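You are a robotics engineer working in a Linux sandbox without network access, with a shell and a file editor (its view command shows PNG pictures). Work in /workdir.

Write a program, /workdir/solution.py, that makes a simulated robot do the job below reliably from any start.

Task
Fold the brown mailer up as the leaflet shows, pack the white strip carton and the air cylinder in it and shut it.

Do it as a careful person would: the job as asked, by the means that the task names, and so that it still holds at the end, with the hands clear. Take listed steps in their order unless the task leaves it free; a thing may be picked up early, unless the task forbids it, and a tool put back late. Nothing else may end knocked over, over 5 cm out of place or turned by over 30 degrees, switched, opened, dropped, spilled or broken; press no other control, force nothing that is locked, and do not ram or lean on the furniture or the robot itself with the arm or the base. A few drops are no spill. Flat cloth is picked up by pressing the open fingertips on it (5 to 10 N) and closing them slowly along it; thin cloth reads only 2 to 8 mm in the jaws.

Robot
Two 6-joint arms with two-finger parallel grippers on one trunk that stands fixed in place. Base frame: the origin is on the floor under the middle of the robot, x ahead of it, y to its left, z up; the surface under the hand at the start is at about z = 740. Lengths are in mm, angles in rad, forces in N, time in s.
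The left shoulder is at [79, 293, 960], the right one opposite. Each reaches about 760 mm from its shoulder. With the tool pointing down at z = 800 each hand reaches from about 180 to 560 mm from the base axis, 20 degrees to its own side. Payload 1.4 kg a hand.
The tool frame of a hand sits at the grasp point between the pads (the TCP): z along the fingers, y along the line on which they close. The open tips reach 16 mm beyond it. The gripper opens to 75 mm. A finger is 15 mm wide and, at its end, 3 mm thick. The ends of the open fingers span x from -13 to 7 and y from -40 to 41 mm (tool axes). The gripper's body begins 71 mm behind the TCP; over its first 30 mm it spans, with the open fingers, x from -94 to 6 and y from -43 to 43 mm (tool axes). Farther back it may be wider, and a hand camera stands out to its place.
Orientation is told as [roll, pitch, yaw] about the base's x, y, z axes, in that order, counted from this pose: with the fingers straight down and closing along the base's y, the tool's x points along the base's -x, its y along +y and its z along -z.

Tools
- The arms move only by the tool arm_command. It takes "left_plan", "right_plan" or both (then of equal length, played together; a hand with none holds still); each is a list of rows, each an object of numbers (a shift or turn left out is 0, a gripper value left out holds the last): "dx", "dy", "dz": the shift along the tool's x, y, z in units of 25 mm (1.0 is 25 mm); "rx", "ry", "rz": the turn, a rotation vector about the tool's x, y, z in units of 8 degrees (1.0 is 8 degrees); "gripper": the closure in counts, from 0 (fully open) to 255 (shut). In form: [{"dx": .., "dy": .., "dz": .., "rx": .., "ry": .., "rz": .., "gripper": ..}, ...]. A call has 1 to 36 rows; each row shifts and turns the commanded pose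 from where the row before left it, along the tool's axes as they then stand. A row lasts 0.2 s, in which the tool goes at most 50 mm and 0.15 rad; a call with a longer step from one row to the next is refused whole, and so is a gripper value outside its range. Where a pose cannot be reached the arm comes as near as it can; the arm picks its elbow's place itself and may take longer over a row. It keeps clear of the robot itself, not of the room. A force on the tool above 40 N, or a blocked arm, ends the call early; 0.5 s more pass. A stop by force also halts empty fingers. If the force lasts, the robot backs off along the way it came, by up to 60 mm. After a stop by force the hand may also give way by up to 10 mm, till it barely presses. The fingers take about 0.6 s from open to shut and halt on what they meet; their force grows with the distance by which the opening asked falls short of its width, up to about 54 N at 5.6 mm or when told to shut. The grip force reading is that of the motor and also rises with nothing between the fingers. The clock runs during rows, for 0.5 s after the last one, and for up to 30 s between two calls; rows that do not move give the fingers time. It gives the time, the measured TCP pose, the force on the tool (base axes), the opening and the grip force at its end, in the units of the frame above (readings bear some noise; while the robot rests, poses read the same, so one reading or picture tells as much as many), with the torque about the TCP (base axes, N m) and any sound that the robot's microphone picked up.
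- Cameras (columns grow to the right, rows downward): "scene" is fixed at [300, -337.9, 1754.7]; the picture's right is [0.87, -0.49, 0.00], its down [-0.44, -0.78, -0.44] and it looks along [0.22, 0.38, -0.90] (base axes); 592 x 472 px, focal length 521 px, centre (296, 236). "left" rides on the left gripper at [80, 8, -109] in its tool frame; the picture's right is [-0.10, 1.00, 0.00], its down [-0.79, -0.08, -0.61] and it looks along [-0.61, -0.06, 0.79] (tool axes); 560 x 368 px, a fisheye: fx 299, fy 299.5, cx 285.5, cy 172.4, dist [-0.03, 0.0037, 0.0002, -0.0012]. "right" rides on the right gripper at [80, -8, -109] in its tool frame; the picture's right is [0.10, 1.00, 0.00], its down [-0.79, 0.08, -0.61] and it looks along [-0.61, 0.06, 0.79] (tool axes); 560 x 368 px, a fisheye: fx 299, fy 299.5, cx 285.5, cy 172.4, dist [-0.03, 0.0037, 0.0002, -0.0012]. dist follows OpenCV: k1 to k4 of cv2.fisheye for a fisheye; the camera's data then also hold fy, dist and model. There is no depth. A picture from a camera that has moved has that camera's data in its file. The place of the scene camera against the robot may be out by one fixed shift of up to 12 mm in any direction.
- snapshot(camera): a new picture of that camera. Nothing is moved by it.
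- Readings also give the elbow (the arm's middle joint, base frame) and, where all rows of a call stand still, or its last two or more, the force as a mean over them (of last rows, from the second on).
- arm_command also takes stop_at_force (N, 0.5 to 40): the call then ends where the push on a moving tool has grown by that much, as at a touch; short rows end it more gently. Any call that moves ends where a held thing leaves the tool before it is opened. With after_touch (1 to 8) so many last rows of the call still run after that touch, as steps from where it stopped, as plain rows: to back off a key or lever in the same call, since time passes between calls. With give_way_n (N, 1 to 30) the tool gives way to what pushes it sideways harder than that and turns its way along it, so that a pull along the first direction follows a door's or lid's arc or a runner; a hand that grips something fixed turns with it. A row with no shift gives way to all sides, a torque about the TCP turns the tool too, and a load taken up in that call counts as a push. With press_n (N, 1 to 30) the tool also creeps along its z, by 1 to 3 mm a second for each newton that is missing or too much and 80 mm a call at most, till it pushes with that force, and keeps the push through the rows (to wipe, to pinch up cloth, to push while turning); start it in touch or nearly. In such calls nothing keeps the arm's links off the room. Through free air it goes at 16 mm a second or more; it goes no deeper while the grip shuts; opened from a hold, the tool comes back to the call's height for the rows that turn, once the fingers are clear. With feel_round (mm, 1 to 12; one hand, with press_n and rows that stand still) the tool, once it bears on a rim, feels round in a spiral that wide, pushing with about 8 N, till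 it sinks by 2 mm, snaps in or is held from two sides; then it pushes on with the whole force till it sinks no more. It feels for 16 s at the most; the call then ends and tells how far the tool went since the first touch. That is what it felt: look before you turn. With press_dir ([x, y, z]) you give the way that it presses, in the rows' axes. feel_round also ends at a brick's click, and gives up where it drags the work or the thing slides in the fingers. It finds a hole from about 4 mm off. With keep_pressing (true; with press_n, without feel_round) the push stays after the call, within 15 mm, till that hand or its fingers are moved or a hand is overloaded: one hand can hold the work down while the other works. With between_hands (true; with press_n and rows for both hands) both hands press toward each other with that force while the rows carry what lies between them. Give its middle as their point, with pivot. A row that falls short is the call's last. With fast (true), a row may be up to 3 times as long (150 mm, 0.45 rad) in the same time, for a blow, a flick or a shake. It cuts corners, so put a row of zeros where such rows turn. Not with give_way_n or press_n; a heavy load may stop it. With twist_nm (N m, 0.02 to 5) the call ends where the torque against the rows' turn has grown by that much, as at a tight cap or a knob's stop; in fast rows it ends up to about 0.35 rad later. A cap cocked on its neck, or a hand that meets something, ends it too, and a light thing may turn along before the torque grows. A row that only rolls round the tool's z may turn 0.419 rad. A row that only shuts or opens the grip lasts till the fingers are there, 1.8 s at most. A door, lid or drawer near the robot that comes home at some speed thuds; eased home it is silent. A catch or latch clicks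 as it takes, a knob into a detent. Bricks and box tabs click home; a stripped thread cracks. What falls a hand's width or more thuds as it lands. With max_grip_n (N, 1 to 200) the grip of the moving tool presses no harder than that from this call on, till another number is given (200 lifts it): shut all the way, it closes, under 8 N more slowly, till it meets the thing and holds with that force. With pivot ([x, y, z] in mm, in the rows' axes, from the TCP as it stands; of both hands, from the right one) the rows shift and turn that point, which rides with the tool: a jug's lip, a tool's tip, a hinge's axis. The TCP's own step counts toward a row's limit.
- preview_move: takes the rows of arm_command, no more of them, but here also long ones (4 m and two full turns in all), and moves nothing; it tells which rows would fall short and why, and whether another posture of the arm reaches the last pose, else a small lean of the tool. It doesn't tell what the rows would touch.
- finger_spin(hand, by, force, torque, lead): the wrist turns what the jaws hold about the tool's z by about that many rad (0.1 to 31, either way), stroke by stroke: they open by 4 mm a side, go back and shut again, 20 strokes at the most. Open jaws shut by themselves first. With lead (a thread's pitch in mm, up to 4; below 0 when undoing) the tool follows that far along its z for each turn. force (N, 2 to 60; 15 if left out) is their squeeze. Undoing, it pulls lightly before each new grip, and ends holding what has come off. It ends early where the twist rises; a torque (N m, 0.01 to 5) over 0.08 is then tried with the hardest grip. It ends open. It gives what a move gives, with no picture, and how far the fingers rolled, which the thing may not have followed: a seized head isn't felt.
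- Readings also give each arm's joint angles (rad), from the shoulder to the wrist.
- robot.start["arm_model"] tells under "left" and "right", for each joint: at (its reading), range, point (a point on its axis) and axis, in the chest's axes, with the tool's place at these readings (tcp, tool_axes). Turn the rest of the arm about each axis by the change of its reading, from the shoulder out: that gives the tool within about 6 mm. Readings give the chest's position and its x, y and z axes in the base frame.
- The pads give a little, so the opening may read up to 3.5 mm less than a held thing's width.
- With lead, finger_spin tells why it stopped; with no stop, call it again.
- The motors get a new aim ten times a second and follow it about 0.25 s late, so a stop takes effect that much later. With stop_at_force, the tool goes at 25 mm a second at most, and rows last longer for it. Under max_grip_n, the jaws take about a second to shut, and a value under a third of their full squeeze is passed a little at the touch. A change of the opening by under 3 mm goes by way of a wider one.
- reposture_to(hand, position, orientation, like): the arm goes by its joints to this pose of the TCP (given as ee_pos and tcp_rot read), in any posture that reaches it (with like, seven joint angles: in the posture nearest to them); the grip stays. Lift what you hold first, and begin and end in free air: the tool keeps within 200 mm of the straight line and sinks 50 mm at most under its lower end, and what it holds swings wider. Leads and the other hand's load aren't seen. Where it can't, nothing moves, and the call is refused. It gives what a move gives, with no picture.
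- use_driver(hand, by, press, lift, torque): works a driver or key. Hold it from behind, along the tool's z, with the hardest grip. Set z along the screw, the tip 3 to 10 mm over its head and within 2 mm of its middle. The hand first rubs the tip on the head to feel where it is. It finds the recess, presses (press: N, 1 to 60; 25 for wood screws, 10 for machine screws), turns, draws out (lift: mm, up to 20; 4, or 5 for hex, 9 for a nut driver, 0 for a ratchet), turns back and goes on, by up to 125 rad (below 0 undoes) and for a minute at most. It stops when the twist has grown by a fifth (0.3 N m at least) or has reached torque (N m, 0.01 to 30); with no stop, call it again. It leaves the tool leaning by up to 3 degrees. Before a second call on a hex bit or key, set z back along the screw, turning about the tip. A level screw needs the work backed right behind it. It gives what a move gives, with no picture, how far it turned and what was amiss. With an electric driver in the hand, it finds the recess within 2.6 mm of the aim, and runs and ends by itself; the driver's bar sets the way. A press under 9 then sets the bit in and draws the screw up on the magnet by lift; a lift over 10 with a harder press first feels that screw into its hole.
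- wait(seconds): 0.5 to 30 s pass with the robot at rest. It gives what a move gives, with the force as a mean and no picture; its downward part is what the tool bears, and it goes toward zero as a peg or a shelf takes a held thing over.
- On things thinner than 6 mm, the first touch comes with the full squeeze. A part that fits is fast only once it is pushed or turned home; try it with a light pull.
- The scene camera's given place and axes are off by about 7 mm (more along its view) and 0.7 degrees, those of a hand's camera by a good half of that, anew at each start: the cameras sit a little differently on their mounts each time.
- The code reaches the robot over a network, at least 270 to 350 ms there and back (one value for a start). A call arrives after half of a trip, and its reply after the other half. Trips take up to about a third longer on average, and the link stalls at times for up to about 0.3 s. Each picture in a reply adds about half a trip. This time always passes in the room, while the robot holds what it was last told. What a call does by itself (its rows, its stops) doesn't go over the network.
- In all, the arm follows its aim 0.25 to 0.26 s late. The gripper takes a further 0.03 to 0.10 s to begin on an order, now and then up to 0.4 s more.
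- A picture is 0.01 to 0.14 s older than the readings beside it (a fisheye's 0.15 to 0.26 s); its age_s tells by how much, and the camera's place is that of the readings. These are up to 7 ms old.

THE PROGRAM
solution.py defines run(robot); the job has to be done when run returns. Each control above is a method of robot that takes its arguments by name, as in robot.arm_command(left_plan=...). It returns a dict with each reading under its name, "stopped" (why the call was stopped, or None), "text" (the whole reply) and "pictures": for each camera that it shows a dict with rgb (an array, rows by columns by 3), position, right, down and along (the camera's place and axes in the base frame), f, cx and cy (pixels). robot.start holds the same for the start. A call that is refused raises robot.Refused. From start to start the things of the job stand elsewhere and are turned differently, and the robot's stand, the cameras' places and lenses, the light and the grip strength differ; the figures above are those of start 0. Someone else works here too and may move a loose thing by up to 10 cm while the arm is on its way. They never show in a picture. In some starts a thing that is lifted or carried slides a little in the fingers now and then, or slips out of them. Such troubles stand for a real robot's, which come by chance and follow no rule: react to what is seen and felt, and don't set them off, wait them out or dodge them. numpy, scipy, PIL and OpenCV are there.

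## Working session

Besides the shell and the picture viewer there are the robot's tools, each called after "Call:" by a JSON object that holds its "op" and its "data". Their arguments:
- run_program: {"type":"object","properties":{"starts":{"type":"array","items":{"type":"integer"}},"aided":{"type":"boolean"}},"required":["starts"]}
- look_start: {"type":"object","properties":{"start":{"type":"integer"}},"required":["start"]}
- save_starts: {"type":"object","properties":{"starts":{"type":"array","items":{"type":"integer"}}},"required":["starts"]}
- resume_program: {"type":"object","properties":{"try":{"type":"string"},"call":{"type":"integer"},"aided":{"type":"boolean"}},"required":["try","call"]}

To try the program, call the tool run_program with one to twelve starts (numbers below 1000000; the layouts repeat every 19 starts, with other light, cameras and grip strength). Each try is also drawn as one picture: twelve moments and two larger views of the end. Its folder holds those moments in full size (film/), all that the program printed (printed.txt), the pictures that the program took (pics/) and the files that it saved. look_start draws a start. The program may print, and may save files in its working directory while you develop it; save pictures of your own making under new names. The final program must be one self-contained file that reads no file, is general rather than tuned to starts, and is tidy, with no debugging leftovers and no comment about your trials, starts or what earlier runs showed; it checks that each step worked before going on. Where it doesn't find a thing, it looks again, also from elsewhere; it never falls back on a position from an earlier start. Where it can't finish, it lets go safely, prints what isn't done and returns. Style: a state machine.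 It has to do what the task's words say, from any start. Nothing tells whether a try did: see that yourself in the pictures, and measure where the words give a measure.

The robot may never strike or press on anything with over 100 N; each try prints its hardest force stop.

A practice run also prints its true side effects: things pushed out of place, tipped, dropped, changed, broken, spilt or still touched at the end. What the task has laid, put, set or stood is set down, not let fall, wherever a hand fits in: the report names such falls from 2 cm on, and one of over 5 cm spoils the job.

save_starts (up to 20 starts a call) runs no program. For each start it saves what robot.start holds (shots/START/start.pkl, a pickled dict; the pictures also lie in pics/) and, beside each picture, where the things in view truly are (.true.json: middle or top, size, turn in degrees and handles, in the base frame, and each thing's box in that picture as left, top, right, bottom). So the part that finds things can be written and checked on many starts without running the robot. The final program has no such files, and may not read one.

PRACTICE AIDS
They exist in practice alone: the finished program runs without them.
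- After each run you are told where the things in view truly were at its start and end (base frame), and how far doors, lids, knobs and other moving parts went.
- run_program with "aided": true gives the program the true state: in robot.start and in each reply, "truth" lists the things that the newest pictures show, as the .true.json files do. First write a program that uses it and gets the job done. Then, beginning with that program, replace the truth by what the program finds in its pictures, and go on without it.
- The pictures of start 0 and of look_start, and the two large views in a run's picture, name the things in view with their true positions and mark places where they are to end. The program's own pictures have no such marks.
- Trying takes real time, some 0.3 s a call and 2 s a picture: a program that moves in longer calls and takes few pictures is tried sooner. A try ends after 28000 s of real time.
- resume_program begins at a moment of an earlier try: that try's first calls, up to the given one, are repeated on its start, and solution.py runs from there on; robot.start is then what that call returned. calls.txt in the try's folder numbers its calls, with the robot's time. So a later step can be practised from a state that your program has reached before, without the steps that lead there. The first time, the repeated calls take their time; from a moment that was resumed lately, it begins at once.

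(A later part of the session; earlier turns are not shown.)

```bash
cd /workdir; cat > geo.py <<'E'
import json,pickle,numpy as np, collections
acc=collections.defaultdict(lambda: collections.defaultdict(list))
for i in range(19):
    T={}
    for c in ['scene','left','right']:
        for t in json.load(open(f'shots/{i}/pics/000_{c}.true.json'))['things']: T[t['name']]=t
    m=T['brown mailer']; a=np.radians(m['yaw']+90)
    R=np.array([[np.cos(a),-np.sin(a),0],[np.sin(a),np.cos(a),0],[0,0,1]]); c=np.array(m['centre']);c[2]=740
    for n,t in T.items():
        if n.startswith('brown'):
            for k in ['centre','pivot','top']:
                if k in t: acc[n][k].append(R.T@(np.array(t[k])-c))
            if 'handles' in t: acc[n]['h'].append(R.T@(np.array(t['handles'][0])-c))
            if 'axis' in t: acc[n]['axis'].append(R.T@np.array(t['axis']))
            if 'shut_open' in t: acc[n]['so'].append(t['shut_open']+[t['now']])
        elif n in('leaflet','tabbed strip'): print(i,t)
for n in sorted(acc):
    print(n,{k:(np.mean(v,0).round(1).tolist(),len(v)) for k,v in acc[n].items()})
E
python3 geo.py
```

```text
1 {'name': 'leaflet', 'centre': [345.0, 561.0, 873.0], 'size': [420.0, 193.0, 265.0], 'yaw': 180.0, 'tilt': 0, 'foot_top_z': [740.0, 1005.0], 'box': [564, 174, 613, 284]}
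7 {'name': 'leaflet', 'centre': [245.0, 561.0, 873.0], 'size': [420.0, 193.0, 265.0], 'yaw': 180.0, 'tilt': 0, 'foot_top_z': [740.0, 1005.0]}
7 {'name': 'tabbed strip', 'centre': [528.0, 841.0, 770.0], 'size': [142.0, 18.0, 24.0], 'yaw': -90.0, 'tilt': 0, 'foot_top_z': [758.0, 782.0]}
8 {'name': 'leaflet', 'centre': [345.0, 611.0, 873.0], 'size': [420.0, 193.0, 265.0], 'yaw': 180.0, 'tilt': 0, 'foot_top_z': [740.0, 1005.0], 'box': [556, 117, 611, 277]}
9 {'name': 'leaflet', 'centre': [345.0, 661.0, 873.0], 'size': [420.0, 193.0, 265.0], 'yaw': 180.0, 'tilt': 0, 'foot_top_z': [740.0, 1005.0], 'box': [584, 185, 613, 245]}
10 {'name': 'leaflet', 'centre': [345.0, 511.0, 873.0], 'size': [420.0, 193.0, 265.0], 'yaw': 180.0, 'tilt': 0, 'foot_top_z': [740.0, 1005.0], 'box': [559, 120, 611, 267]}
11 {'name': 'leaflet', 'centre': [345.0, 511.0, 873.0], 'size': [420.0, 193.0, 265.0], 'yaw': 180.0, 'tilt': 0, 'foot_top_z': [740.0, 1005.0], 'box': [508, 11, 599, 330]}
15 {'name': 'leaflet', 'centre': [295.0, 611.0, 873.0], 'size': [420.0, 193.0, 265.0], 'yaw': 180.0, 'tilt': 0, 'foot_top_z': [740.0, 1005.0], 'box': [566, 178, 613, 282]}
16 {'name': 'leaflet', 'centre': [295.0, 561.0, 873.0], 'size': [420.0, 193.0, 265.0], 'yaw': 180.0, 'tilt': 0, 'foot_top_z': [740.0, 1005.0], 'box': [601, 158, 613, 182]}
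brown mailer {'centre': ([0.0, 0.0, 1.2], 19)}
brown mailer back wall {'centre': ([90.5, -0.1, 1.2], 14), 'pivot': ([59.0, -0.1, 1.3], 14), 'axis': ([-0.0, -1.0, 0.0], 14), 'so': ([90.0, 0.0, 0.0], 14)}
brown mailer front wall {'centre': ([-90.4, 0.3, 1.3], 13), 'pivot': ([-58.9, 0.2, 1.3], 13), 'axis': ([0.0, 1.0, 0.0], 13), 'so': ([90.0, 0.0, 0.0], 13)}
brown mailer inside {'top': ([3.9, 0.2, 3.0], 19)}
brown mailer left back ear {'centre': ([89.1, 126.3, 1.2], 12), 'pivot': ([91.4, 100.0, 1.1], 12), 'h': ([85.2, 147.1, 1.2], 12), 'axis': ([1.0, 0.0, 0.0], 12), 'so': ([90.0, 0.0, 0.0], 12)}
brown mailer left front ear {'centre': ([-88.9, 126.5, 1.1], 15), 'pivot': ([-91.1, 100.1, 1.2], 15), 'h': ([-85.1, 147.1, 1.1], 15), 'axis': ([1.0, -0.0, 0.0], 15), 'so': ([90.0, 0.0, 0.0], 15)}
brown mailer left inner wall {'centre': ([0.1, 204.3, 1.2], 15), 'pivot': ([0.0, 173.2, 1.2], 15), 'h': ([0.2, 227.6, 1.2], 15), 'axis': ([1.0, 0.0, 0.0], 15), 'so': ([90.0, 0.0, 0.0], 15)}
brown mailer left lid wing {'centre': ([180.0, 115.4, 1.0], 9), 'pivot': ([178.0, 92.1, 1.0], 9), 'h': ([192.3, 137.9, 1.0], 9), 'axis': ([1.0, 0.0, 0.0], 9), 'so': ([90.0, 0.0, 0.0], 9)}
brown mailer left outer wall {'centre': ([0.2, 135.1, 1.2], 17), 'pivot': ([0.1, 103.4, 1.2], 17), 'axis': ([1.0, 0.0, 0.0], 17), 'so': ([90.0, 0.0, 0.0], 17)}
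brown mailer left wall top {'centre': ([0.1, 170.0, 1.2], 16), 'pivot': ([0.2, 166.4, 1.2], 16), 'axis': ([1.0, 0.0, 0.0], 16), 'so': ([90.0, 0.0, 0.0], 16)}
brown mailer lid {'centre': ([179.5, 0.1, 1.0], 8), 'pivot': ([122.0, 0.1, 1.1], 8), 'axis': ([-0.0, -1.0, 0.0], 8), 'so': ([90.0, 0.0, 0.0], 8)}
brown mailer right back ear {'centre': ([88.9, -126.3, 1.2], 6), 'pivot': ([91.0, -100.0, 1.2], 6), 'h': ([85.3, -147.1, 1.2], 6), 'axis': ([-1.0, -0.0, 0.0], 6), 'so': ([90.0, 0.0, 0.0], 6)}
brown mailer right front ear {'centre': ([-89.2, -126.1, 1.1], 12), 'pivot': ([-91.4, -99.8, 1.1], 12), 'h': ([-85.4, -146.7, 1.1], 12), 'axis': ([-1.0, -0.0, 0.0], 12), 'so': ([90.0, 0.0, 0.0], 12)}
brown mailer right inner wall {'centre': ([0.3, -204.2, 1.2], 11), 'pivot': ([0.2, -173.0, 1.2], 11), 'h': ([0.1, -227.4, 1.2], 11), 'axis': ([-1.0, -0.0, 0.0], 11), 'so': ([90.0, 0.0, 0.0], 11)}
brown mailer right lid wing {'centre': ([180.0, -115.5, 1.0], 5), 'pivot': ([177.6, -92.0, 1.0], 5), 'h': ([192.3, -137.8, 1.0], 5), 'axis': ([-1.0, -0.0, 0.0], 5), 'so': ([90.0, 0.0, 0.0], 5)}
brown mailer right outer wall {'centre': ([-0.4, -134.9, 1.2], 11), 'pivot': ([-0.1, -103.2, 1.2], 11), 'axis': ([-1.0, -0.0, 0.0], 11), 'so': ([90.0, 0.0, 0.0], 11)}
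brown mailer right wall top {'centre': ([0.1, -169.9, 1.2], 9), 'pivot': ([0.0, -166.4, 1.2], 9), 'axis': ([-1.0, -0.0, 0.0], 9), 'so': ([90.0, 0.0, 0.0], 9)}
```

```bash
cd /workdir; cat > lib0.py <<'E'
import json,pickle,numpy as np, cv2
def truth(i):
    T={}
    for c in ['scene','left','right']:
        for t in json.load(open(f'shots/{i}/pics/000_{c}.true.json'))['things']: T[t['name']]=t
    return T
def start(i): return pickle.load(open(f'shots/{i}/start.pkl','rb'))
def project(p,P):
    P=np.asarray(P,float); d=P-np.array(p['position'])
    x=d@np.array(p['right']);y=d@np.array(p['down']);z=d@np.array(p['along'])
    if p.get('model')=='fisheye':
        r=np.hypot(x,y); th=np.arctan2(r,z); k=p['dist']; t2=th*th
        td=th*(1+t2*(k[0]+t2*(k[1]+t2*(k[2]+t2*k[3]))))
        s=td/np.maximum(r,1e-9)
        return np.stack([p['cx']+p['f']*x*s,p['cy']+p['fy']*y*s],-1)
    return np.stack([p['cx']+p['f']*x/z,p['cy']+p['f']*y/z],-1)
E
cat > rect.py <<'E'
from lib0 import *
S=2.0
ims=[]
for i in [0,1,3,7,9,10,12,14,15,16,5,8,2]:
    T=truth(i); p=start(i)['pictures']['scene']; m=T['brown mailer']; a=np.radians(m['yaw']+90)
    xs=np.arange(-150,330,1/S); ys=np.arange(-260,260,1/S)
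    X,Y=np.meshgrid(xs,ys)
    W=np.stack([m['centre'][0]+np.cos(a)*X-np.sin(a)*Y,m['centre'][1]+np.sin(a)*X+np.cos(a)*Y,np.full_like(X,742.5)],-1)
    uv=project(p,W).astype(np.float32)
    ims.append(cv2.remap(p['rgb'],uv[...,0],uv[...,1],cv2.INTER_CUBIC))
def feat(im):
    f=im.astype(np.float32); s=(f[...,0]-f[...,2])/(f.sum(-1)+20)
    s=s-np.median(s[:60,-200:]); return cv2.GaussianBlur(np.clip(s/np.median(s[400:600,200:400]),0,1),(0,0),3)
ref=feat(ims[0]); out=[]
for im in ims:
    M=np.eye(2,3,dtype=np.float32)
    f=feat(im)
    _,M=cv2.findTransformECC(cv2.GaussianBlur(ref,(0,0),8),cv2.GaussianBlur(f,(0,0),8),M,cv2.MOTION_EUCLIDEAN)
    print(M.round(3).tolist())
    out.append((im,M))
cv2.imwrite('pics/r0.png',ims[0][...,::-1])
E
python3 rect.py
```

```text
[[1.0, -0.0, 0.0], [0.0, 1.0, 0.0]]
[[1.0, -0.014000000432133675, 21.91699981689453], [0.014000000432133675, 1.0, -23.33300018310547]]
[[1.0, -0.012000000104308128, 16.448999404907227], [0.012000000104308128, 1.0, 17.64299964904785]]
[[1.0, -0.019999999552965164, 23.781999588012695], [0.019999999552965164, 1.0, -2.822000026702881]]
[[0.996999979019165, -0.07900000363588333, 11.633000373840332], [0.07900000363588333, 0.996999979019165, -291.0190124511719]]
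[[1.0, -0.017000000923871994, 25.934999465942383], [0.017000000923871994, 1.0, 33.19900131225586]]
[[1.0, -0.008999999612569809, 1.8630000352859497], [0.008999999612569809, 1.0, -24.246999740600586]]
[[1.0, -0.017000000923871994, 18.86199951171875], [0.017000000923871994, 1.0, 25.785999298095703]]
[[0.9990000128746033, -0.039000000804662704, -5.834000110626221], [0.039000000804662704, 0.9990000128746033, -15.366000175476074]]
[[1.0, -0.01600000075995922, -1.065999984741211], [0.01600000075995922, 1.0, -22.117000579833984]]
[[0.9990000128746033, -0.03200000151991844, 20.933000564575195], [0.03200000151991844, 0.9990000128746033, -13.63700008392334]]
[[1.0, -0.017000000923871994, -10.479999542236328], [0.017000000923871994, 1.0, -11.644000053405762]]
[[1.0, -0.01899999938905239, -14.173999786376953], [0.01899999938905239, 1.0, -13.255000114440918]]
```

View /workdir/pics/r0.png

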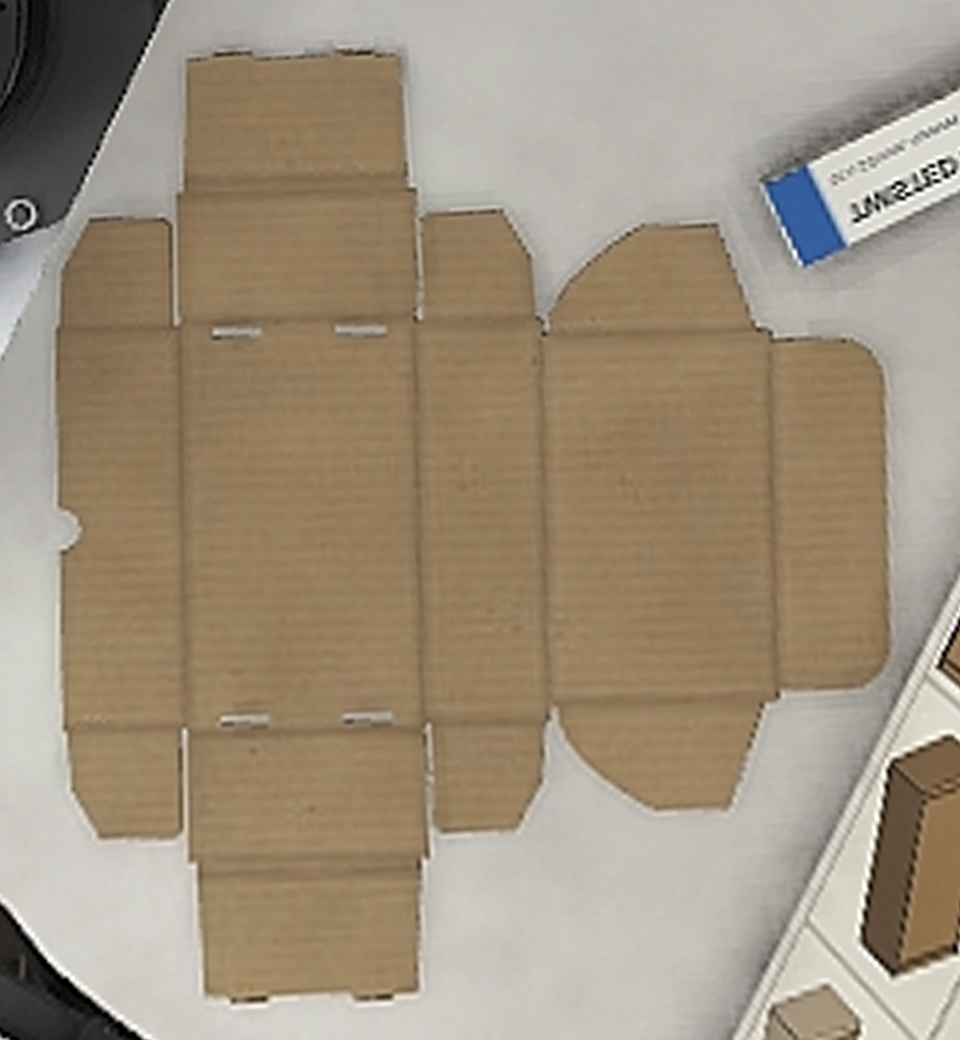

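```bash
cd /workdir; cat > solution.py <<'E'
import numpy as np, time
def run(robot):
    print([m for m in dir(robot) if not m.startswith('_')])
    print(robot.start.keys())
    t=time.time()
    r=robot.arm_command(left_plan=[{'dz':-1.0}]*2)
    print(r['text']); print(list(r.keys()), list(r['pictures'].keys()), time.time()-t)
    for k in range(3):
        r=robot.arm_command(left_plan=[{'dz':0.0}]*2)
        print(r['time_s'],r['left_ee_pos'],r['left_tcp_rot'],r['left_force'], time.time()-t)
    for k in range(6):
        r=robot.arm_command(left_plan=[{'dx':0.04}])
        print(r['time_s'],r['left_ee_pos'],r['left_tcp_rot'],r['left_force'], time.time()-t)
    for k in range(6):
        r=robot.arm_command(left_plan=[{'dx':-0.04}])
        print(r['time_s'],r['left_ee_pos'],r['left_tcp_rot'],r['left_force'], time.time()-t)
    r=robot.preview_move(left_plan=[{'dx':-20}])
    print(r)
    r=robot.snapshot(camera='scene'); print(r['text'], list(r.keys()), time.time()-t)
    print(r.get('truth'))
    r=robot.wait(seconds=1); print(r['text'], list(r.keys()), time.time()-t)
E
```

```text
(no output)
```

Call:
{"op": "run_program", "data": {"starts": [0], "aided": true}}

```text
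start 0: the program ran to its end; ended at 20 s after 19 calls; force stops 0; side effects: none; picture: runs/002_start0/film.png
truly, at the start (base frame, mm): brown mailer middle [430.0, 6.0, 741.0], turned -116.0 degrees; white strip carton middle [627.0, -292.0, 750.0], turned -51.0 degrees; brown mailer inside top [433.0, 5.0, 743.0], turned -116.0 degrees; air cylinder middle [553.0, 355.0, 749.0], turned -72.0 degrees; brown mailer left front ear middle [406.0, 159.0, 741.0], turned to -0.0 degrees (shut 90.0, open 0.0); brown mailer front wall middle [349.0, 47.0, 741.0], turned to 0.0 degrees (shut 90.0, open 0.0); brown mailer left outer wall middle [490.0, 127.0, 741.0], turned to -0.0 degrees (shut 90.0, open 0.0); brown mailer left wall top middle [505.0, 159.0, 741.0], turned to 0.0 degrees (shut 90.0, open 0.0); brown mailer left inner wall middle [521.0, 189.0, 741.0], turned to 0.0 degrees (shut 90.0, open 0.0); brown mailer left back ear middle [566.0, 80.0, 741.0], turned to 0.0 degrees (shut 90.0, open 0.0); green plug gauge middle [532.0, -478.0, 782.0], turned -90.0 degrees; red plug gauge middle [532.0, -408.0, 782.0], turned -90.0 degrees; brown mailer right front ear middle [294.0, -67.0, 741.0], turned to -0.0 degrees (shut 90.0, open 0.0); brown mailer back wall middle [511.0, -34.0, 741.0], turned to -0.0 degrees (shut 90.0, open 0.0); yellow oil bottle middle [562.0, -552.0, 790.0], turned -90.0 degrees; brown mailer right outer wall middle [370.0, -114.0, 741.0], turned to -0.0 degrees (shut 90.0, open 0.0)
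truly, at the end (base frame, mm): brown mailer middle [430.0, 6.0, 741.0], turned -116.0 degrees; white strip carton middle [627.0, -292.0, 750.0], turned -51.0 degrees; brown mailer inside top [433.0, 5.0, 743.0], turned -116.0 degrees; air cylinder middle [553.0, 355.0, 749.0], turned -72.0 degrees; brown mailer left front ear middle [406.0, 159.0, 741.0], turned to -0.0 degrees (shut 90.0, open 0.0); brown mailer front wall middle [349.0, 47.0, 741.0], turned to 0.0 degrees (shut 90.0, open 0.0); brown mailer left outer wall middle [490.0, 127.0, 741.0], turned to -0.0 degrees (shut 90.0, open 0.0); brown mailer left wall top middle [505.0, 159.0, 741.0], turned to 0.0 degrees (shut 90.0, open 0.0); brown mailer left inner wall middle [521.0, 189.0, 741.0], turned to 0.0 degrees (shut 90.0, open 0.0); green plug gauge middle [532.0, -478.0, 782.0], turned -90.0 degrees; red plug gauge middle [532.0, -408.0, 782.0], turned -90.0 degrees; brown mailer left back ear middle [566.0, 80.0, 741.0], turned to 0.0 degrees (shut 90.0, open 0.0); yellow oil bottle middle [562.0, -552.0, 790.0], turned -90.0 degrees; brown mailer right inner wall middle [339.0, -176.0, 741.0], turned to 0.0 degrees (shut 90.0, open 0.0); brown mailer right front ear middle [294.0, -67.0, 741.0], turned to -0.0 degrees (shut 90.0, open 0.0); brown mailer back wall middle [511.0, -34.0, 741.0], turned to -0.0 degrees (shut 90.0, open 0.0)
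truly, parts that move: brown mailer left front ear turns from 90 (shut) to 0 (open) degrees: -0 at the start, -0 to -0 on the way, -0 at the end; brown mailer front wall turns from 90 (shut) to 0 (open) degrees: 0 at the start, 0 to 0 on the way, 0 at the end; brown mailer left outer wall turns from 90 (shut) to 0 (open) degrees: -0 at the start, -0 to -0 on the way, -0 at the end; brown mailer left wall top turns from 90 (shut) to 0 (open) degrees: 0 at the start, 0 to 0 on the way, 0 at the end; brown mailer left inner wall turns from 90 (shut) to 0 (open) degrees: 0 at the start, 0 to 0 on the way, 0 at the end; brown mailer left back ear turns from 90 (shut) to 0 (open) degrees: 0 at the start, 0 to 0 on the way, 0 at the end; brown mailer right front ear turns from 90 (shut) to 0 (open) degrees: -0 at the start, -0 to -0 on the way, -0 at the end; brown mailer back wall turns from 90 (shut) to 0 (open) degrees: -0 at the start, -0 to -0 on the way, -0 at the end
'now': 0.0, 'shut_open': [90.0, 0.0]}, {'name': 'green plug gauge', 'centre': [532.0, -478.0, 782.0], 'size': [21.0, 21.0, 85.0], 'yaw': -90.0, 'tilt': 0, 'foot_top_z': [740.0, 825.0]}, {'name': 'red plug gauge', 'centre': [532.0, -408.0, 782.0], 'size': [22.0, 22.0, 85.0], 'yaw': -90.0, 'tilt': 0, 'foot_top_z': [740.0, 825.0]}, {'name': 'brown mailer left back ear', 'centre': [566.0, 80.0, 741.0], 'handles': [[571.0, 100.0, 741.0]], 'moves': 'turns', 'axis': [0.9, -0.44, 0.0], 'pivot': [556.0, 55.0, 741.0], 'now': 0.0, 'shut_open': [90.0, 0.0]}, {'name': 'yellow oil bottle', 'centre': [562.0, -552.0, 790.0], 'size': [30.0, 30.0, 100.0], 'yaw': -90.0, 'tilt': 0, 'foot_top_z': [740.0, 840.0]}, {'name': 'brown mailer right inner wall', 'centre': [339.0, -176.0, 741.0], 'handles': [[329.0, -197.0, 741.0]], 'moves':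 'turns', 'axis': [-0.9, 0.44, 0.0], 'pivot': [353.0, -149.0, 741.0], 'now': 0.0, 'shut_open': [90.0, 0.0]}, {'name': 'brown mailer right front ear', 'centre': [294.0, -67.0, 741.0], 'handles': [[288.0, -87.0, 741.0]], 'moves': 'turns', 'axis': [-0.9, 0.44, 0.0], 'pivot': [304.0, -42.0, 741.0], 'now': -0.0, 'shut_open': [90.0, 0.0]}, {'name': 'brown mailer back wall', 'centre': [511.0, -34.0, 741.0], 'moves': 'turns', 'axis': [-0.44, -0.9, 0.0], 'pivot': [483.0, -20.0, 741.0], 'now': -0.0, 'shut_open': [90.0, 0.0]}]
time_s: 20.2
left_ee_pos: [354.7, 172.8, 1002.5]
left_tcp_rot: [0.003, -0.003, 0.0]
left_force: [-0.7, 0.6, -1.4]
left_mean force: [-1.22, 0.41, -0.62]
left_moment: [0.02, -0.03, 0.02]
left_width: 74.7
left_grasp_force: 0.0
left_joint angles: [0.361, 0.354, 0.0, 1.316, 1.47, 1.574, 0.361]
left_elbow: [164.5, 262.8, 1206.6]
right_ee_pos: [268.9, -457.7, 949.7]
right_tcp_rot: [-0.002, 0.004, -0.002]
right_force: [-0.3, -1.0, 0.0]
right_mean force: [-0.07, 0.06, 0.1]
right_moment: [-0.04, 0.03, 0.0]
right_width: 75.1
right_grasp_force: 0.1
right_joint angles: [-0.555, 0.108, 0.0, 1.831, 1.204, 1.574, -0.555]
right_elbow: [99.1, -328.9, 1223.4]
chest position: [0.2, -0.0, 960.1]
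chest axes: [[1.0, 0.0, 0.0], [0.0, 1.0, 0.0], [0.0, 0.0, 1.0]] ['stopped', 'text', 'time_s', 'left_ee_pos', 'left_tcp_rot', 'left_force', 'left_mean force', 'left_moment', 'left_width', 'left_grasp_force', 'left_joint angles', 'left_elbow', 'right_ee_pos', 'right_tcp_rot', 'right_force', 'right_mean force', 'right_moment', 'right_width', 'right_grasp_force', 'right_joint angles', 'right_elbow', 'chest position', 'chest axes', 'truth', 'pictures'] 21.255773544311523
```

```bash
cd /workdir; ls -R runs/002_start0 | head -50; cut -c1-400 runs/002_start0/printed.txt | head -60; cat runs/002_start0/calls.txt | cut -c1-200 | head
```

```text
runs/002_start0:
calls.txt
film
film.png
pics
printed.txt
solution.py

runs/002_start0/film:
00_0s.png
01_0s.png
02_6s.png
03_6s.png
04_11s.png
05_11s.png
06_17s.png
07_17s.png
08_18s.png
09_18s.png
10_20s.png
11_20s.png

runs/002_start0/pics:
000_left.json
000_left.png
000_right.json
000_right.png
000_scene.json
000_scene.png
021_scene.json
021_scene.png
['Refused', 'start']
dict_keys(['stopped', 'text', 'time_s', 'left_ee_pos', 'left_tcp_rot', 'left_force', 'left_moment', 'left_width', 'left_grasp_force', 'left_joint angles', 'left_elbow', 'right_ee_pos', 'right_tcp_rot', 'right_force', 'right_moment', 'right_width', 'right_grasp_force', 'right_joint angles', 'right_elbow', 'chest position', 'chest axes', 'truth', 'pictures', 'arm_model'])
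time_s: 1.1
left_ee_pos: [353.9, 175.5, 998.1]
left_tcp_rot: [0.005, 0.005, 0.002]
left_force: [-5.0, 1.3, -2.8]
left_moment: [0.02, -0.02, 0.01]
left_width: 74.7
left_grasp_force: 0.1
left_joint angles: [0.354, 0.353, 0.0, 1.339, 1.457, 1.574, 0.356]
left_elbow: [165.9, 260.8, 1209.3]
right_ee_pos: [268.9, -457.7, 949.7]
right_tcp_rot: [-0.002, 0.004, -0.002]
right_force: [1.3, -0.3, -0.3]
right_moment: [-0.01, 0.03, -0.01]
right_width: 75.1
right_grasp_force: 0.1
right_joint angles: [-0.555, 0.108, 0.0, 1.831, 1.204, 1.574, -0.555]
right_elbow: [99.1, -328.9, 1223.4]
left joints allow a turn about the tool's z of: [2.443, -1.745]
chest position: [0.2, -0.0, 960.1]
chest axes: [[1.0, 0.0, 0.0], [0.0, 1.0, 0.0], [0.0, 0.0, 1.0]]
['stopped', 'text', 'time_s', 'left_ee_pos', 'left_tcp_rot', 'left_force', 'left_moment', 'left_width', 'left_grasp_force', 'left_joint angles', 'left_elbow', 'right_ee_pos', 'right_tcp_rot', 'right_force', 'right_moment', 'right_width', 'right_grasp_force', 'right_joint angles', 'right_elbow', "left joints allow a turn about the tool's z of", 'chest position', 'chest axes', 'truth', 'pictures'] [
2.3 [353.7, 174.6, 998.2] [0.005, 0.003, 0.0] [-1.2, 0.1, -0.6] 2.588407516479492
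3.6 [353.7, 174.6, 998.2] [0.005, 0.003, 0.0] [-0.7, 0.4, -0.7] 3.7995946407318115
4.8 [353.7, 174.6, 998.2] [0.005, 0.002, 0.0] [-0.4, 0.0, -1.0] 5.019665956497192
5.8 [353.4, 174.6, 998.3] [0.005, 0.003, 0.0] [-0.4, 0.3, -0.6] 5.814309597015381
7.0 [353.2, 174.1, 998.4] [0.005, 0.003, -0.002] [0.3, 1.3, -0.1] 7.534164667129517
8.1 [352.6, 174.1, 999.5] [0.003, 0.0, -0.002] [4.8, -1.4, 2.0] 8.583808183670044
9.1 [352.8, 174.2, 999.3] [0.003, 0.002, -0.002] [2.2, -0.6, 0.6] 9.566757917404175
10.2 [352.2, 173.6, 999.9] [0.003, 0.0, -0.002] [2.1, 0.1, 0.7] 10.57060194015503
11.3 [350.5, 173.7, 1000.5] [0.003, -0.002, -0.002] [1.0, -0.1, 0.1] 11.560259819030762
12.3 [350.7, 174.1, 1000.4] [0.003, 0.0, -0.002] [0.8, -0.6, -0.7] 12.855672359466553
13.3 [350.8, 174.1, 1000.6] [0.003, 0.0, 0.0] [-0.6, 1.1, -0.8] 13.55976414680481
14.3 [351.7, 173.8, 1001.6] [0.003, -0.003, 0.0] [-1.1, -0.4, -0.3] 14.384177684783936
15.4 [352.1, 173.3, 1001.9] [0.003, -0.003, -0.002] [-1.3, 1.3, -1.5] 15.203504085540771
16.4 [352.8, 173.2, 1002.2] [0.003, -0.003, -0.002] [-1.1, 1.1, -1.0] 16.45738387107849
17.5 [354.6, 172.8, 1002.5] [0.003, -0.003, 0.0] [-1.0, 0.8, -1.6] 17.894806623458862
{'stopped': None, 'text': 'left hand would fall short: row 1 (row 1: joint 4 at its end (1 is at the shoulder); short by 461.0 mm and 0.0 rad; no clear posture reaches the last pose from here)', 'left hand would fall short': 'row 1 (row 1: joint 4 at its end (1 is at the shoulder); short by 461.0 mm and 0.0 rad; no clear posture reaches the last pose from here)', 'truth': [{'name': 'brown mailer',
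taken ['stopped', 'text', 'taken', 'truth', 'pictures'] 19.58629870414734
[{'name': 'brown mailer', 'centre': [430.0, 6.0, 741.0], 'size': [206.0, 118.0, 3.0], 'yaw': -116.0, 'tilt': 0, 'foot_top_z': [740.0, 743.0]}, {'name': 'white strip carton', 'centre': [627.0, -292.0, 750.0], 'size': [150.0, 45.0, 20.0], 'yaw': -51.0, 'tilt': 0, 'foot_top_z': [740.0, 760.0]}, {'name': 'brown mailer inside', 'top': [433.0, 5.0, 743.0], 'size': [162.0, 91.0], 'yaw': -116.0}, {'name':
time_s: 20.2
left_ee_pos: [354.7, 172.8, 1002.5]
left_tcp_rot: [0.003, -0.003, 0.0]
left_force: [-0.7, 0.6, -1.4]
left_mean force: [-1.22, 0.41, -0.62]
left_moment: [0.02, -0.03, 0.02]
left_width: 74.7
left_grasp_force: 0.0
left_joint angles: [0.361, 0.354, 0.0, 1.316, 1.47, 1.574, 0.361]
left_elbow: [164.5, 262.8, 1206.6]
right_ee_pos: [268.9, -457.7, 949.7]
right_tcp_rot: [-0.002, 0.004, -0.002]
right_force: [-0.3, -1.0, 0.0]
right_mean force: [-0.07, 0.06, 0.1]
right_moment: [-0.04, 0.03, 0.0]
right_width: 75.1
right_grasp_force: 0.1
right_joint angles: [-0.555, 0.108, 0.0, 1.831, 1.204, 1.574, -0.555]
right_elbow: [99.1, -328.9, 1223.4]
1 1.1 s arm_command
2 2.3 s arm_command
3 3.6 s arm_command
4 4.8 s arm_command
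5 5.8 s arm_command
6 7.0 s arm_command
7 8.1 s arm_command
8 9.1 s arm_command
9 10.2 s arm_command
10 11.3 s arm_command
```

```bash
cd /workdir; cat > kin.py <<'E'
import math
import numpy as np
import cv2
from scipy.optimize import least_squares
from scipy import ndimage

DOWN = np.diag([-1.0, 1.0, -1.0])
JOINTS = [0, 1, 3, 4, 5, 6]


def unit(v):
    v = np.asarray(v, float)
    return v / np.linalg.norm(v)


def rot(v):
    return cv2.Rodrigues(np.asarray(v, float).reshape(3, 1))[0]


def rotvec(R):
    w = np.array([R[2, 1] - R[1, 2], R[0, 2] - R[2, 0], R[1, 0] - R[0, 1]]) / 2
    s, c = np.linalg.norm(w), (np.trace(R) - 1) / 2
    if s < 1e-6:
        return w if c > 0 else cv2.Rodrigues(np.ascontiguousarray(R))[0].ravel()
    return w * math.atan2(s, c) / s


def rx(deg):
    return rot([math.radians(deg), 0, 0])


def ry(deg):
    return rot([0, math.radians(deg), 0])


def rz(deg):
    return rot([0, 0, math.radians(deg)])


def pose(p=(0, 0, 0), R=None):
    T = np.eye(4)
    T[:3, 3] = p
    if R is not None:
        T[:3, :3] = R
    return T


def inv(T):
    return pose(-T[:3, :3].T @ T[:3, 3], T[:3, :3].T)


def apply(T, P):
    return np.asarray(P, float) @ T[:3, :3].T + T[:3, 3]


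def twist(v):
    return pose(v[:3], rot(v[3:6]))


def blend(A, B, s):
    return pose(A[:3, 3] + s * (B[:3, 3] - A[:3, 3]), A[:3, :3] @ rot(s * rotvec(A[:3, :3].T @ B[:3, :3])))


def gap(A, B):
    return np.linalg.norm(A[:3, 3] - B[:3, 3]), np.linalg.norm(rotvec(A[:3, :3].T @ B[:3, :3]))


class Chain:
    """Kinematics of one arm, in the base frame."""

    def __init__(self, model, chest):
        self.q0 = np.array(model['at'])[JOINTS]
        self.lo, self.hi = np.array(model['range'])[JOINTS].T
        self.points = np.array(model['point'])[JOINTS] + chest
        self.axes = np.array([unit(model['axis'][j]) for j in JOINTS])
        u, _, vt = np.linalg.svd(np.array(model['tool_axes']).T)
        self.tool = pose(np.array(model['tcp']) + chest, u @ vt)

    def frames(self, q):
        R, t = np.eye(3), np.zeros(3)
        points, axes = [], []
        for p, a, d in zip(self.points, self.axes, q - self.q0):
            points.append(R @ p + t)
            axes.append(R @ a)
            S = rot(a * d)
            t = t + R @ (p - S @ p)
            R = R @ S
        return pose(t, R) @ self.tool, np.array(points), np.array(axes)

    def fk(self, q):
        return self.frames(q)[0]

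    def ik(self, T, q, margin=0.0):
        """Joint angles nearest to the pose, and what is left over (mm, rad)."""
        q = np.array(q, float)
        for _ in range(40):
            F, points, axes = self.frames(q)
            e = np.r_[T[:3, 3] - F[:3, 3], 200 * rotvec(T[:3, :3] @ F[:3, :3].T)]
            if np.abs(e).max() < 0.02:
                break
            J = np.vstack([np.cross(axes, F[:3, 3] - points).T, 200 * axes.T])
            d = np.linalg.solve(J.T @ J + 30 * np.eye(6), J.T @ e)
            d *= min(1.0, 0.4 / np.abs(d).max())
            new = np.clip(q + d, self.lo + margin, self.hi - margin)
            if np.abs(new - q).max() < 1e-5:
                break
            q = new
        return q, gap(self.fk(q), T)
E
cat > mot0.py <<'E'

import pickle
def read_pose(r, h):
    a = r[h + '_tcp_rot']
    return pose(r[h + '_ee_pos'], rot([0, 0, a[2]]) @ rot([0, a[1], 0]) @ rot([a[0], 0, 0]) @ DOWN)

class Bot:
    def __init__(self, robot):
        self.robot = robot
        self.r = robot.start
        self.cmd = {h: read_pose(self.r, h) for h in ('left', 'right')}
        self.log = []
        self.note('start', robot.start)
    def note(self, tag, r):
        self.log.append((tag, {k: v for k, v in r.items() if k != 'text'}, {h: T.copy() for h, T in self.cmd.items()}))
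    def save(self):
        pickle.dump(self.log, open('log.pkl', 'wb'))
    def meas(self, h): return read_pose(self.r, h)
    def rows(self, h, path, step, turn):
        out = []; A = self.cmd[h]
        for B in path:
            d, a = gap(A, B)
            n = max(1, int(math.ceil(max(d / step, a / turn))))
            out += [blend(A, B, (k + 1) / n) for k in range(n)]
            A = B
        return out
    def go(self, step=40, turn=0.14, grip=None, hold=0, tag='', opts=None, **paths):
        P = {h: self.rows(h, p if isinstance(p, list) else [p], step, turn) for h, p in paths.items()}
        n = max(len(p) for p in P.values()) + hold
        for k0 in range(0, n, 36):
            plans = {}
            for h, p in P.items():
                rows = []
                for k in range(k0, min(n, k0 + 36)):
                    B = p[min(k, len(p) - 1)]
                    D = inv(self.cmd[h]) @ B
                    v = np.r_[D[:3, 3] / 25, rotvec(D[:3, :3]) / math.radians(8)]
                    row = dict(zip(['dx', 'dy', 'dz', 'rx', 'ry', 'rz'], map(float, v)))
                    if grip is not None and h in grip: row['gripper'] = grip[h]
                    rows.append(row); self.cmd[h] = B
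                plans[h + '_plan'] = rows
            self.r = self.robot.arm_command(**plans, **(opts or {}))
            self.note('go ' + tag, self.r)
            if self.r['stopped']:
                print('stopped', self.r['stopped'])
                for h in P: self.cmd[h] = self.meas(h)
                break
        return self.r
    def snap(self, cam, tag=''):
        s = self.robot.snapshot(camera=cam)
        self.note('snap ' + tag, {**self.r, **s})
        return s
def mailer_frame(r):
    m = [t for t in r['truth'] if t['name'] == 'brown mailer'][0]
    return pose([m['centre'][0], m['centre'][1], 740], rz(m['yaw'] + 90))
E
cat > t1.py <<'E'
from kin import *
from lib0 import *
s=start(0)
C={h:Chain(s['arm_model'][h],np.array(s['chest position'])) for h in('left','right')}
s2=start(6)
for h in C:
    q=np.array(s2[h+'_joint angles'])[JOINTS]
    print(C[h].fk(q).round(3), s2[h+'_ee_pos'], s2[h+'_tcp_rot'])
# reach map with tool down, different yaws / tilts
c=C['left']
for name,R in [('down',DOWN),('yaw-90',rz(-90)@DOWN),('yaw-90 tilt30',rz(-90)@ry(-30)@DOWN),('yaw-45 tilt30',rz(-45)@ry(-30)@DOWN),('yaw-45 tilt60',rz(-45)@ry(-60)@DOWN)]:
    print(name)
    for x in range(650,100,-50):
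        print(x,''.join('#' if c.ik(pose([x,y,750],R),c.q0)[1][0]<1 else '.' for y in range(400,-350,-25)))
E
python3 t1.py
```

```text
[[-1.00000e+00 -2.00000e-03  3.00000e-03  3.20657e+02]
 [-2.00000e-03  1.00000e+00 -8.00000e-03  2.31929e+02]
 [-3.00000e-03 -8.00000e-03 -1.00000e+00  9.76524e+02]
 [ 0.00000e+00  0.00000e+00  0.00000e+00  1.00000e+00]] [320.3, 231.6, 976.5] [-0.007, -0.002, 0.002]
[[-1.00000e+00 -1.00000e-03  1.00000e-03  2.67863e+02]
 [-1.00000e-03  1.00000e+00  0.00000e+00 -5.55670e+01]
 [-1.00000e-03  0.00000e+00 -1.00000e+00  9.50917e+02]
 [ 0.00000e+00  0.00000e+00  0.00000e+00  1.00000e+00]] [267.1, -55.8, 950.9] [0.0, 0.0, 0.003]
down
650 ..............................
600 ..............................
550 ..#####.......................
500 ##############................
450 #################.............
400 ####################..........
350 #####################.........
300 #######################.......
250 ########################......
200 #########################.....
150 #########################.....
yaw-90
650 ..............................
600 ..............................
550 ############..................
500 ###############...............
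450 ##################............
400 ###################...........
350 #####################.........
300 ######################........
250 #######################.......
200 #######################.......
150 ....####################......
yaw-90 tilt30
650 ..............................
600 ..............................
550 #################.............
500 ####################..........
450 #######################.......
400 #########################.....
350 .#########################....
300 ..#########################...
250 ...#########################..
200 ....#########################.
150 .....#....###################.
yaw-45 tilt30
650 ...#######....................
600 ################..............
550 ####################..........
500 ######################........
450 ########################......
400 #########################.....
350 ##########################....
300 ###########################...
250 ############################..
200 ####.....###################..
150 ###........#################..
yaw-45 tilt60
650 #####################.........
600 ########################......
550 ##########################....
500 ###########################...
450 #############################.
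400 ##############################
350 ##############################
300 ########.....#################
250 .####..........###############
200 ....#..........###############
150 ..............################
```

```bash
cd /workdir; cat > e1.py <<'E'

def run(robot):
    b = Bot(robot)
    M = mailer_frame(robot.start)
    C = {h: Chain(robot.start['arm_model'][h], np.array(robot.start['chest position'])) for h in ('left', 'right')}
    park = {'left': pose([280, 330, 950], DOWN), 'right': pose([280, -330, 950], DOWN)}
    b.go(left=park['left'], right=park['right'])
    b.snap('scene')
    L = [(360,60,900,0,0,0),(360,60,820,0,0,0),(300,120,820,-45,0,0),(300,60,820,-90,0,0),(300,80,800,-90,30,0),(300,120,800,-90,55,0),
         (300,120,820,-45,0,35),(400,80,820,-45,0,-30),(430,100,820,-100,20,0),(440,0,830,-45,20,0),(330,-60,830,-45,20,0),(260,0,830,-20,0,0),(330,80,830,45,0,0),(360,60,900,0,0,0)]
    for h, s in (('left', 1), ('right', -1)):
        for x, y, z, yaw, tilt, roll in L:
            T = pose([x, s * y, z], rz(s * yaw) @ ry(-tilt) @ rx(s * roll) @ DOWN)
            q, e = C[h].ik(T, np.array(b.r[h + '_joint angles'])[JOINTS])
            if e[0] > 1:
                print('skip', h, x, y, z, yaw, tilt, roll); continue
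            b.go(**{h: T}, hold=2)
            b.snap(h, 'cal')
        b.go(**{h: park[h]})
    # look at the other gripper
    b.go(left=pose([330, 120, 900], rz(-90) @ ry(-50) @ DOWN), right=pose([330, -50, 830], DOWN), hold=2)
    b.snap('left', 'side'); b.snap('scene')
    b.go(right=pose([330, -50, 830], rz(90) @ DOWN), hold=2)
    b.snap('left', 'front')
    b.go(right=pose([330, -50, 830], rz(90) @ DOWN), hold=4, grip={'right': 255})
    b.snap('left', 'front shut'); b.snap('right', 'shut')
    b.go(right=pose([330, -50, 830], rz(0) @ DOWN), hold=2)
    b.snap('left', 'side shut')
    b.save()
E
cat kin.py mot0.py e1.py > solution.py
```

```text
(no output)
```

Call:
{"op": "run_program", "data": {"starts": [12], "aided": true}}

```text
start 12: the program ran to its end; ended at 107 s after 70 calls; force stops 0; side effects: none; picture: runs/003_start12/film.png
truly, at the start (base frame, mm): brown mailer middle [295.0, -13.0, 741.0], turned -88.0 degrees; white strip carton middle [498.0, -335.0, 750.0], turned -36.0 degrees; brown mailer inside top [299.0, -12.0, 743.0], turned -88.0 degrees; air cylinder middle [407.0, 323.0, 749.0], turned 85.0 degrees; green plug gauge middle [432.0, -528.0, 782.0], turned -90.0 degrees; red plug gauge middle [432.0, -458.0, 782.0], turned -90.0 degrees; yellow oil bottle middle [462.0, -602.0, 790.0], turned -90.0 degrees; brown mailer left outer wall middle [290.0, 122.0, 741.0], turned to -0.0 degrees (shut 90.0, open 0.0); brown mailer left wall top middle [289.0, 157.0, 741.0], turned to 0.0 degrees (shut 90.0, open 0.0); brown mailer left back ear middle [380.0, 116.0, 741.0], turned to 0.0 degrees (shut 90.0, open 0.0); brown mailer left inner wall middle [288.0, 191.0, 741.0], turned to 0.0 degrees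 (shut 90.0, open 0.0); brown mailer left front ear middle [202.0, 111.0, 741.0], turned to -0.0 degrees (shut 90.0, open 0.0); brown mailer back wall middle [385.0, -10.0, 741.0], turned to -0.0 degrees (shut 90.0, open 0.0); brown mailer left lid wing middle [471.0, 108.0, 741.0], turned to 0.0 degrees (shut 90.0, open 0.0); brown mailer front wall middle [204.0, -15.0, 741.0], turned to 0.0 degrees (shut 90.0, open 0.0); brown mailer lid middle [474.0, -7.0, 741.0], turned to -0.0 degrees (shut 90.0, open 0.0)
truly, at the end (base frame, mm): brown mailer middle [295.0, -13.0, 741.0], turned -88.0 degrees; white strip carton middle [498.0, -335.0, 750.0], turned -36.0 degrees; brown mailer inside top [299.0, -12.0, 743.0], turned -88.0 degrees; air cylinder middle [407.0, 323.0, 749.0], turned 85.0 degrees; brown mailer back wall middle [385.0, -10.0, 741.0], turned to -0.0 degrees (shut 90.0, open 0.0); brown mailer right outer wall middle [299.0, -148.0, 741.0], turned to -0.0 degrees (shut 90.0, open 0.0); brown mailer right back ear middle [388.0, -136.0, 741.0], turned to 0.0 degrees (shut 90.0, open 0.0); brown mailer front wall middle [204.0, -15.0, 741.0], turned to 0.0 degrees (shut 90.0, open 0.0); brown mailer left outer wall middle [290.0, 122.0, 741.0], turned to -0.0 degrees (shut 90.0, open 0.0); brown mailer right wall top middle [300.0, -182.0, 741.0], turned to 0.0 degrees (shut 90.0, open 0.0); brown mailer left wall top middle [289.0, 157.0, 741.0], turned to 0.0 degrees (shut 90.0, open 0.0); brown mailer left back ear middle [380.0, 116.0, 741.0], turned to 0.0 degrees (shut 90.0, open 0.0); brown mailer right front ear middle [210.0, -141.0, 741.0], turned to -0.0 degrees (shut 90.0, open 0.0); brown mailer lid middle [474.0, -7.0, 741.0], turned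 to -0.0 degrees (shut 90.0, open 0.0); brown mailer left inner wall middle [288.0, 191.0, 741.0], turned to 0.0 degrees (shut 90.0, open 0.0); brown mailer right lid wing middle [478.0, -122.0, 741.0], turned to 0.0 degrees (shut 90.0, open 0.0)
truly, parts that move: brown mailer left outer wall turns from 90 (shut) to 0 (open) degrees: -0 at the start, -0 to -0 on the way, -0 at the end; brown mailer left wall top turns from 90 (shut) to 0 (open) degrees: 0 at the start, 0 to 0 on the way, 0 at the end; brown mailer left back ear turns from 90 (shut) to 0 (open) degrees: 0 at the start, 0 to 0 on the way, 0 at the end; brown mailer left inner wall turns from 90 (shut) to 0 (open) degrees: 0 at the start, 0 to 0 on the way, 0 at the end; brown mailer left front ear turns from 90 (shut) to 0 (open) degrees: -0 at the start, -0 to -0 on the way, -0 at the end; brown mailer back wall turns from 90 (shut) to 0 (open) degrees: -0 at the start, -0 to -0 on the way, -0 at the end; brown mailer left lid wing turns from 90 (shut) to 0 (open) degrees: 0 at the start, 0 to 0 on the way, 0 at the end; brown mailer front wall turns from 90 (shut) to 0 (open) degrees: 0 at the start, 0 to 0 on the way, 0 at the end
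```

```bash
cd /workdir; ls runs/003_start12; cat runs/003_start12/printed.txt; cat > mont.py <<'E'
import sys,pickle,cv2,numpy as np,glob,os
def load(run):
    d=sorted(glob.glob(f'runs/{int(run):03d}_*'))[0]
    f=glob.glob(d+'/**/log.pkl',recursive=True)[0]
    return pickle.load(open(f,'rb'))
def pics(log):
    return [(tag,c,p,r) for tag,r,_ in log if tag.startswith('snap') for c,p in r['pictures'].items()]
def montage(ims,cols=3,out='pics/m.png',w=560,h=400,labels=None):
    T=[]
    for i,a in enumerate(ims):
        s=min(w/a.shape[1],h/a.shape[0]); a=cv2.resize(a,None,fx=s,fy=s,interpolation=cv2.INTER_CUBIC if s>1 else cv2.INTER_AREA)
        t=np.zeros((h,w,3),np.uint8); t[:a.shape[0],:a.shape[1]]=a[:h,:w]
        if labels: cv2.putText(t,labels[i],(3,14),0,0.5,(255,255,0),1,cv2.LINE_AA)
        T.append(t)
    while len(T)%cols: T.append(np.zeros_like(T[0]))
    cv2.imwrite(out,np.vstack([np.hstack(T[k:k+cols]) for k in range(0,len(T),cols)])[...,::-1])
if __name__=='__main__':
    P=pics(load(sys.argv[1])); sel=eval('list(range(len(P)))['+sys.argv[2]+']') if ':' in sys.argv[2] else eval('['+sys.argv[2]+']')
    cols=int(sys.argv[3]) if len(sys.argv)>3 else 3
    w=int(sys.argv[4]) if len(sys.argv)>4 else 560
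    print(len(P))
    montage([P[i][2]['rgb'] for i in sel],cols,labels=[f'{i} {P[i][1]} {P[i][0][5:]}' for i in sel],w=w,h=int(w*368/560))
E
python3 mont.py 3 -6: 2 840
```

```text
calls.txt
film
film.png
log.pkl
pics
printed.txt
solution.py
35
```

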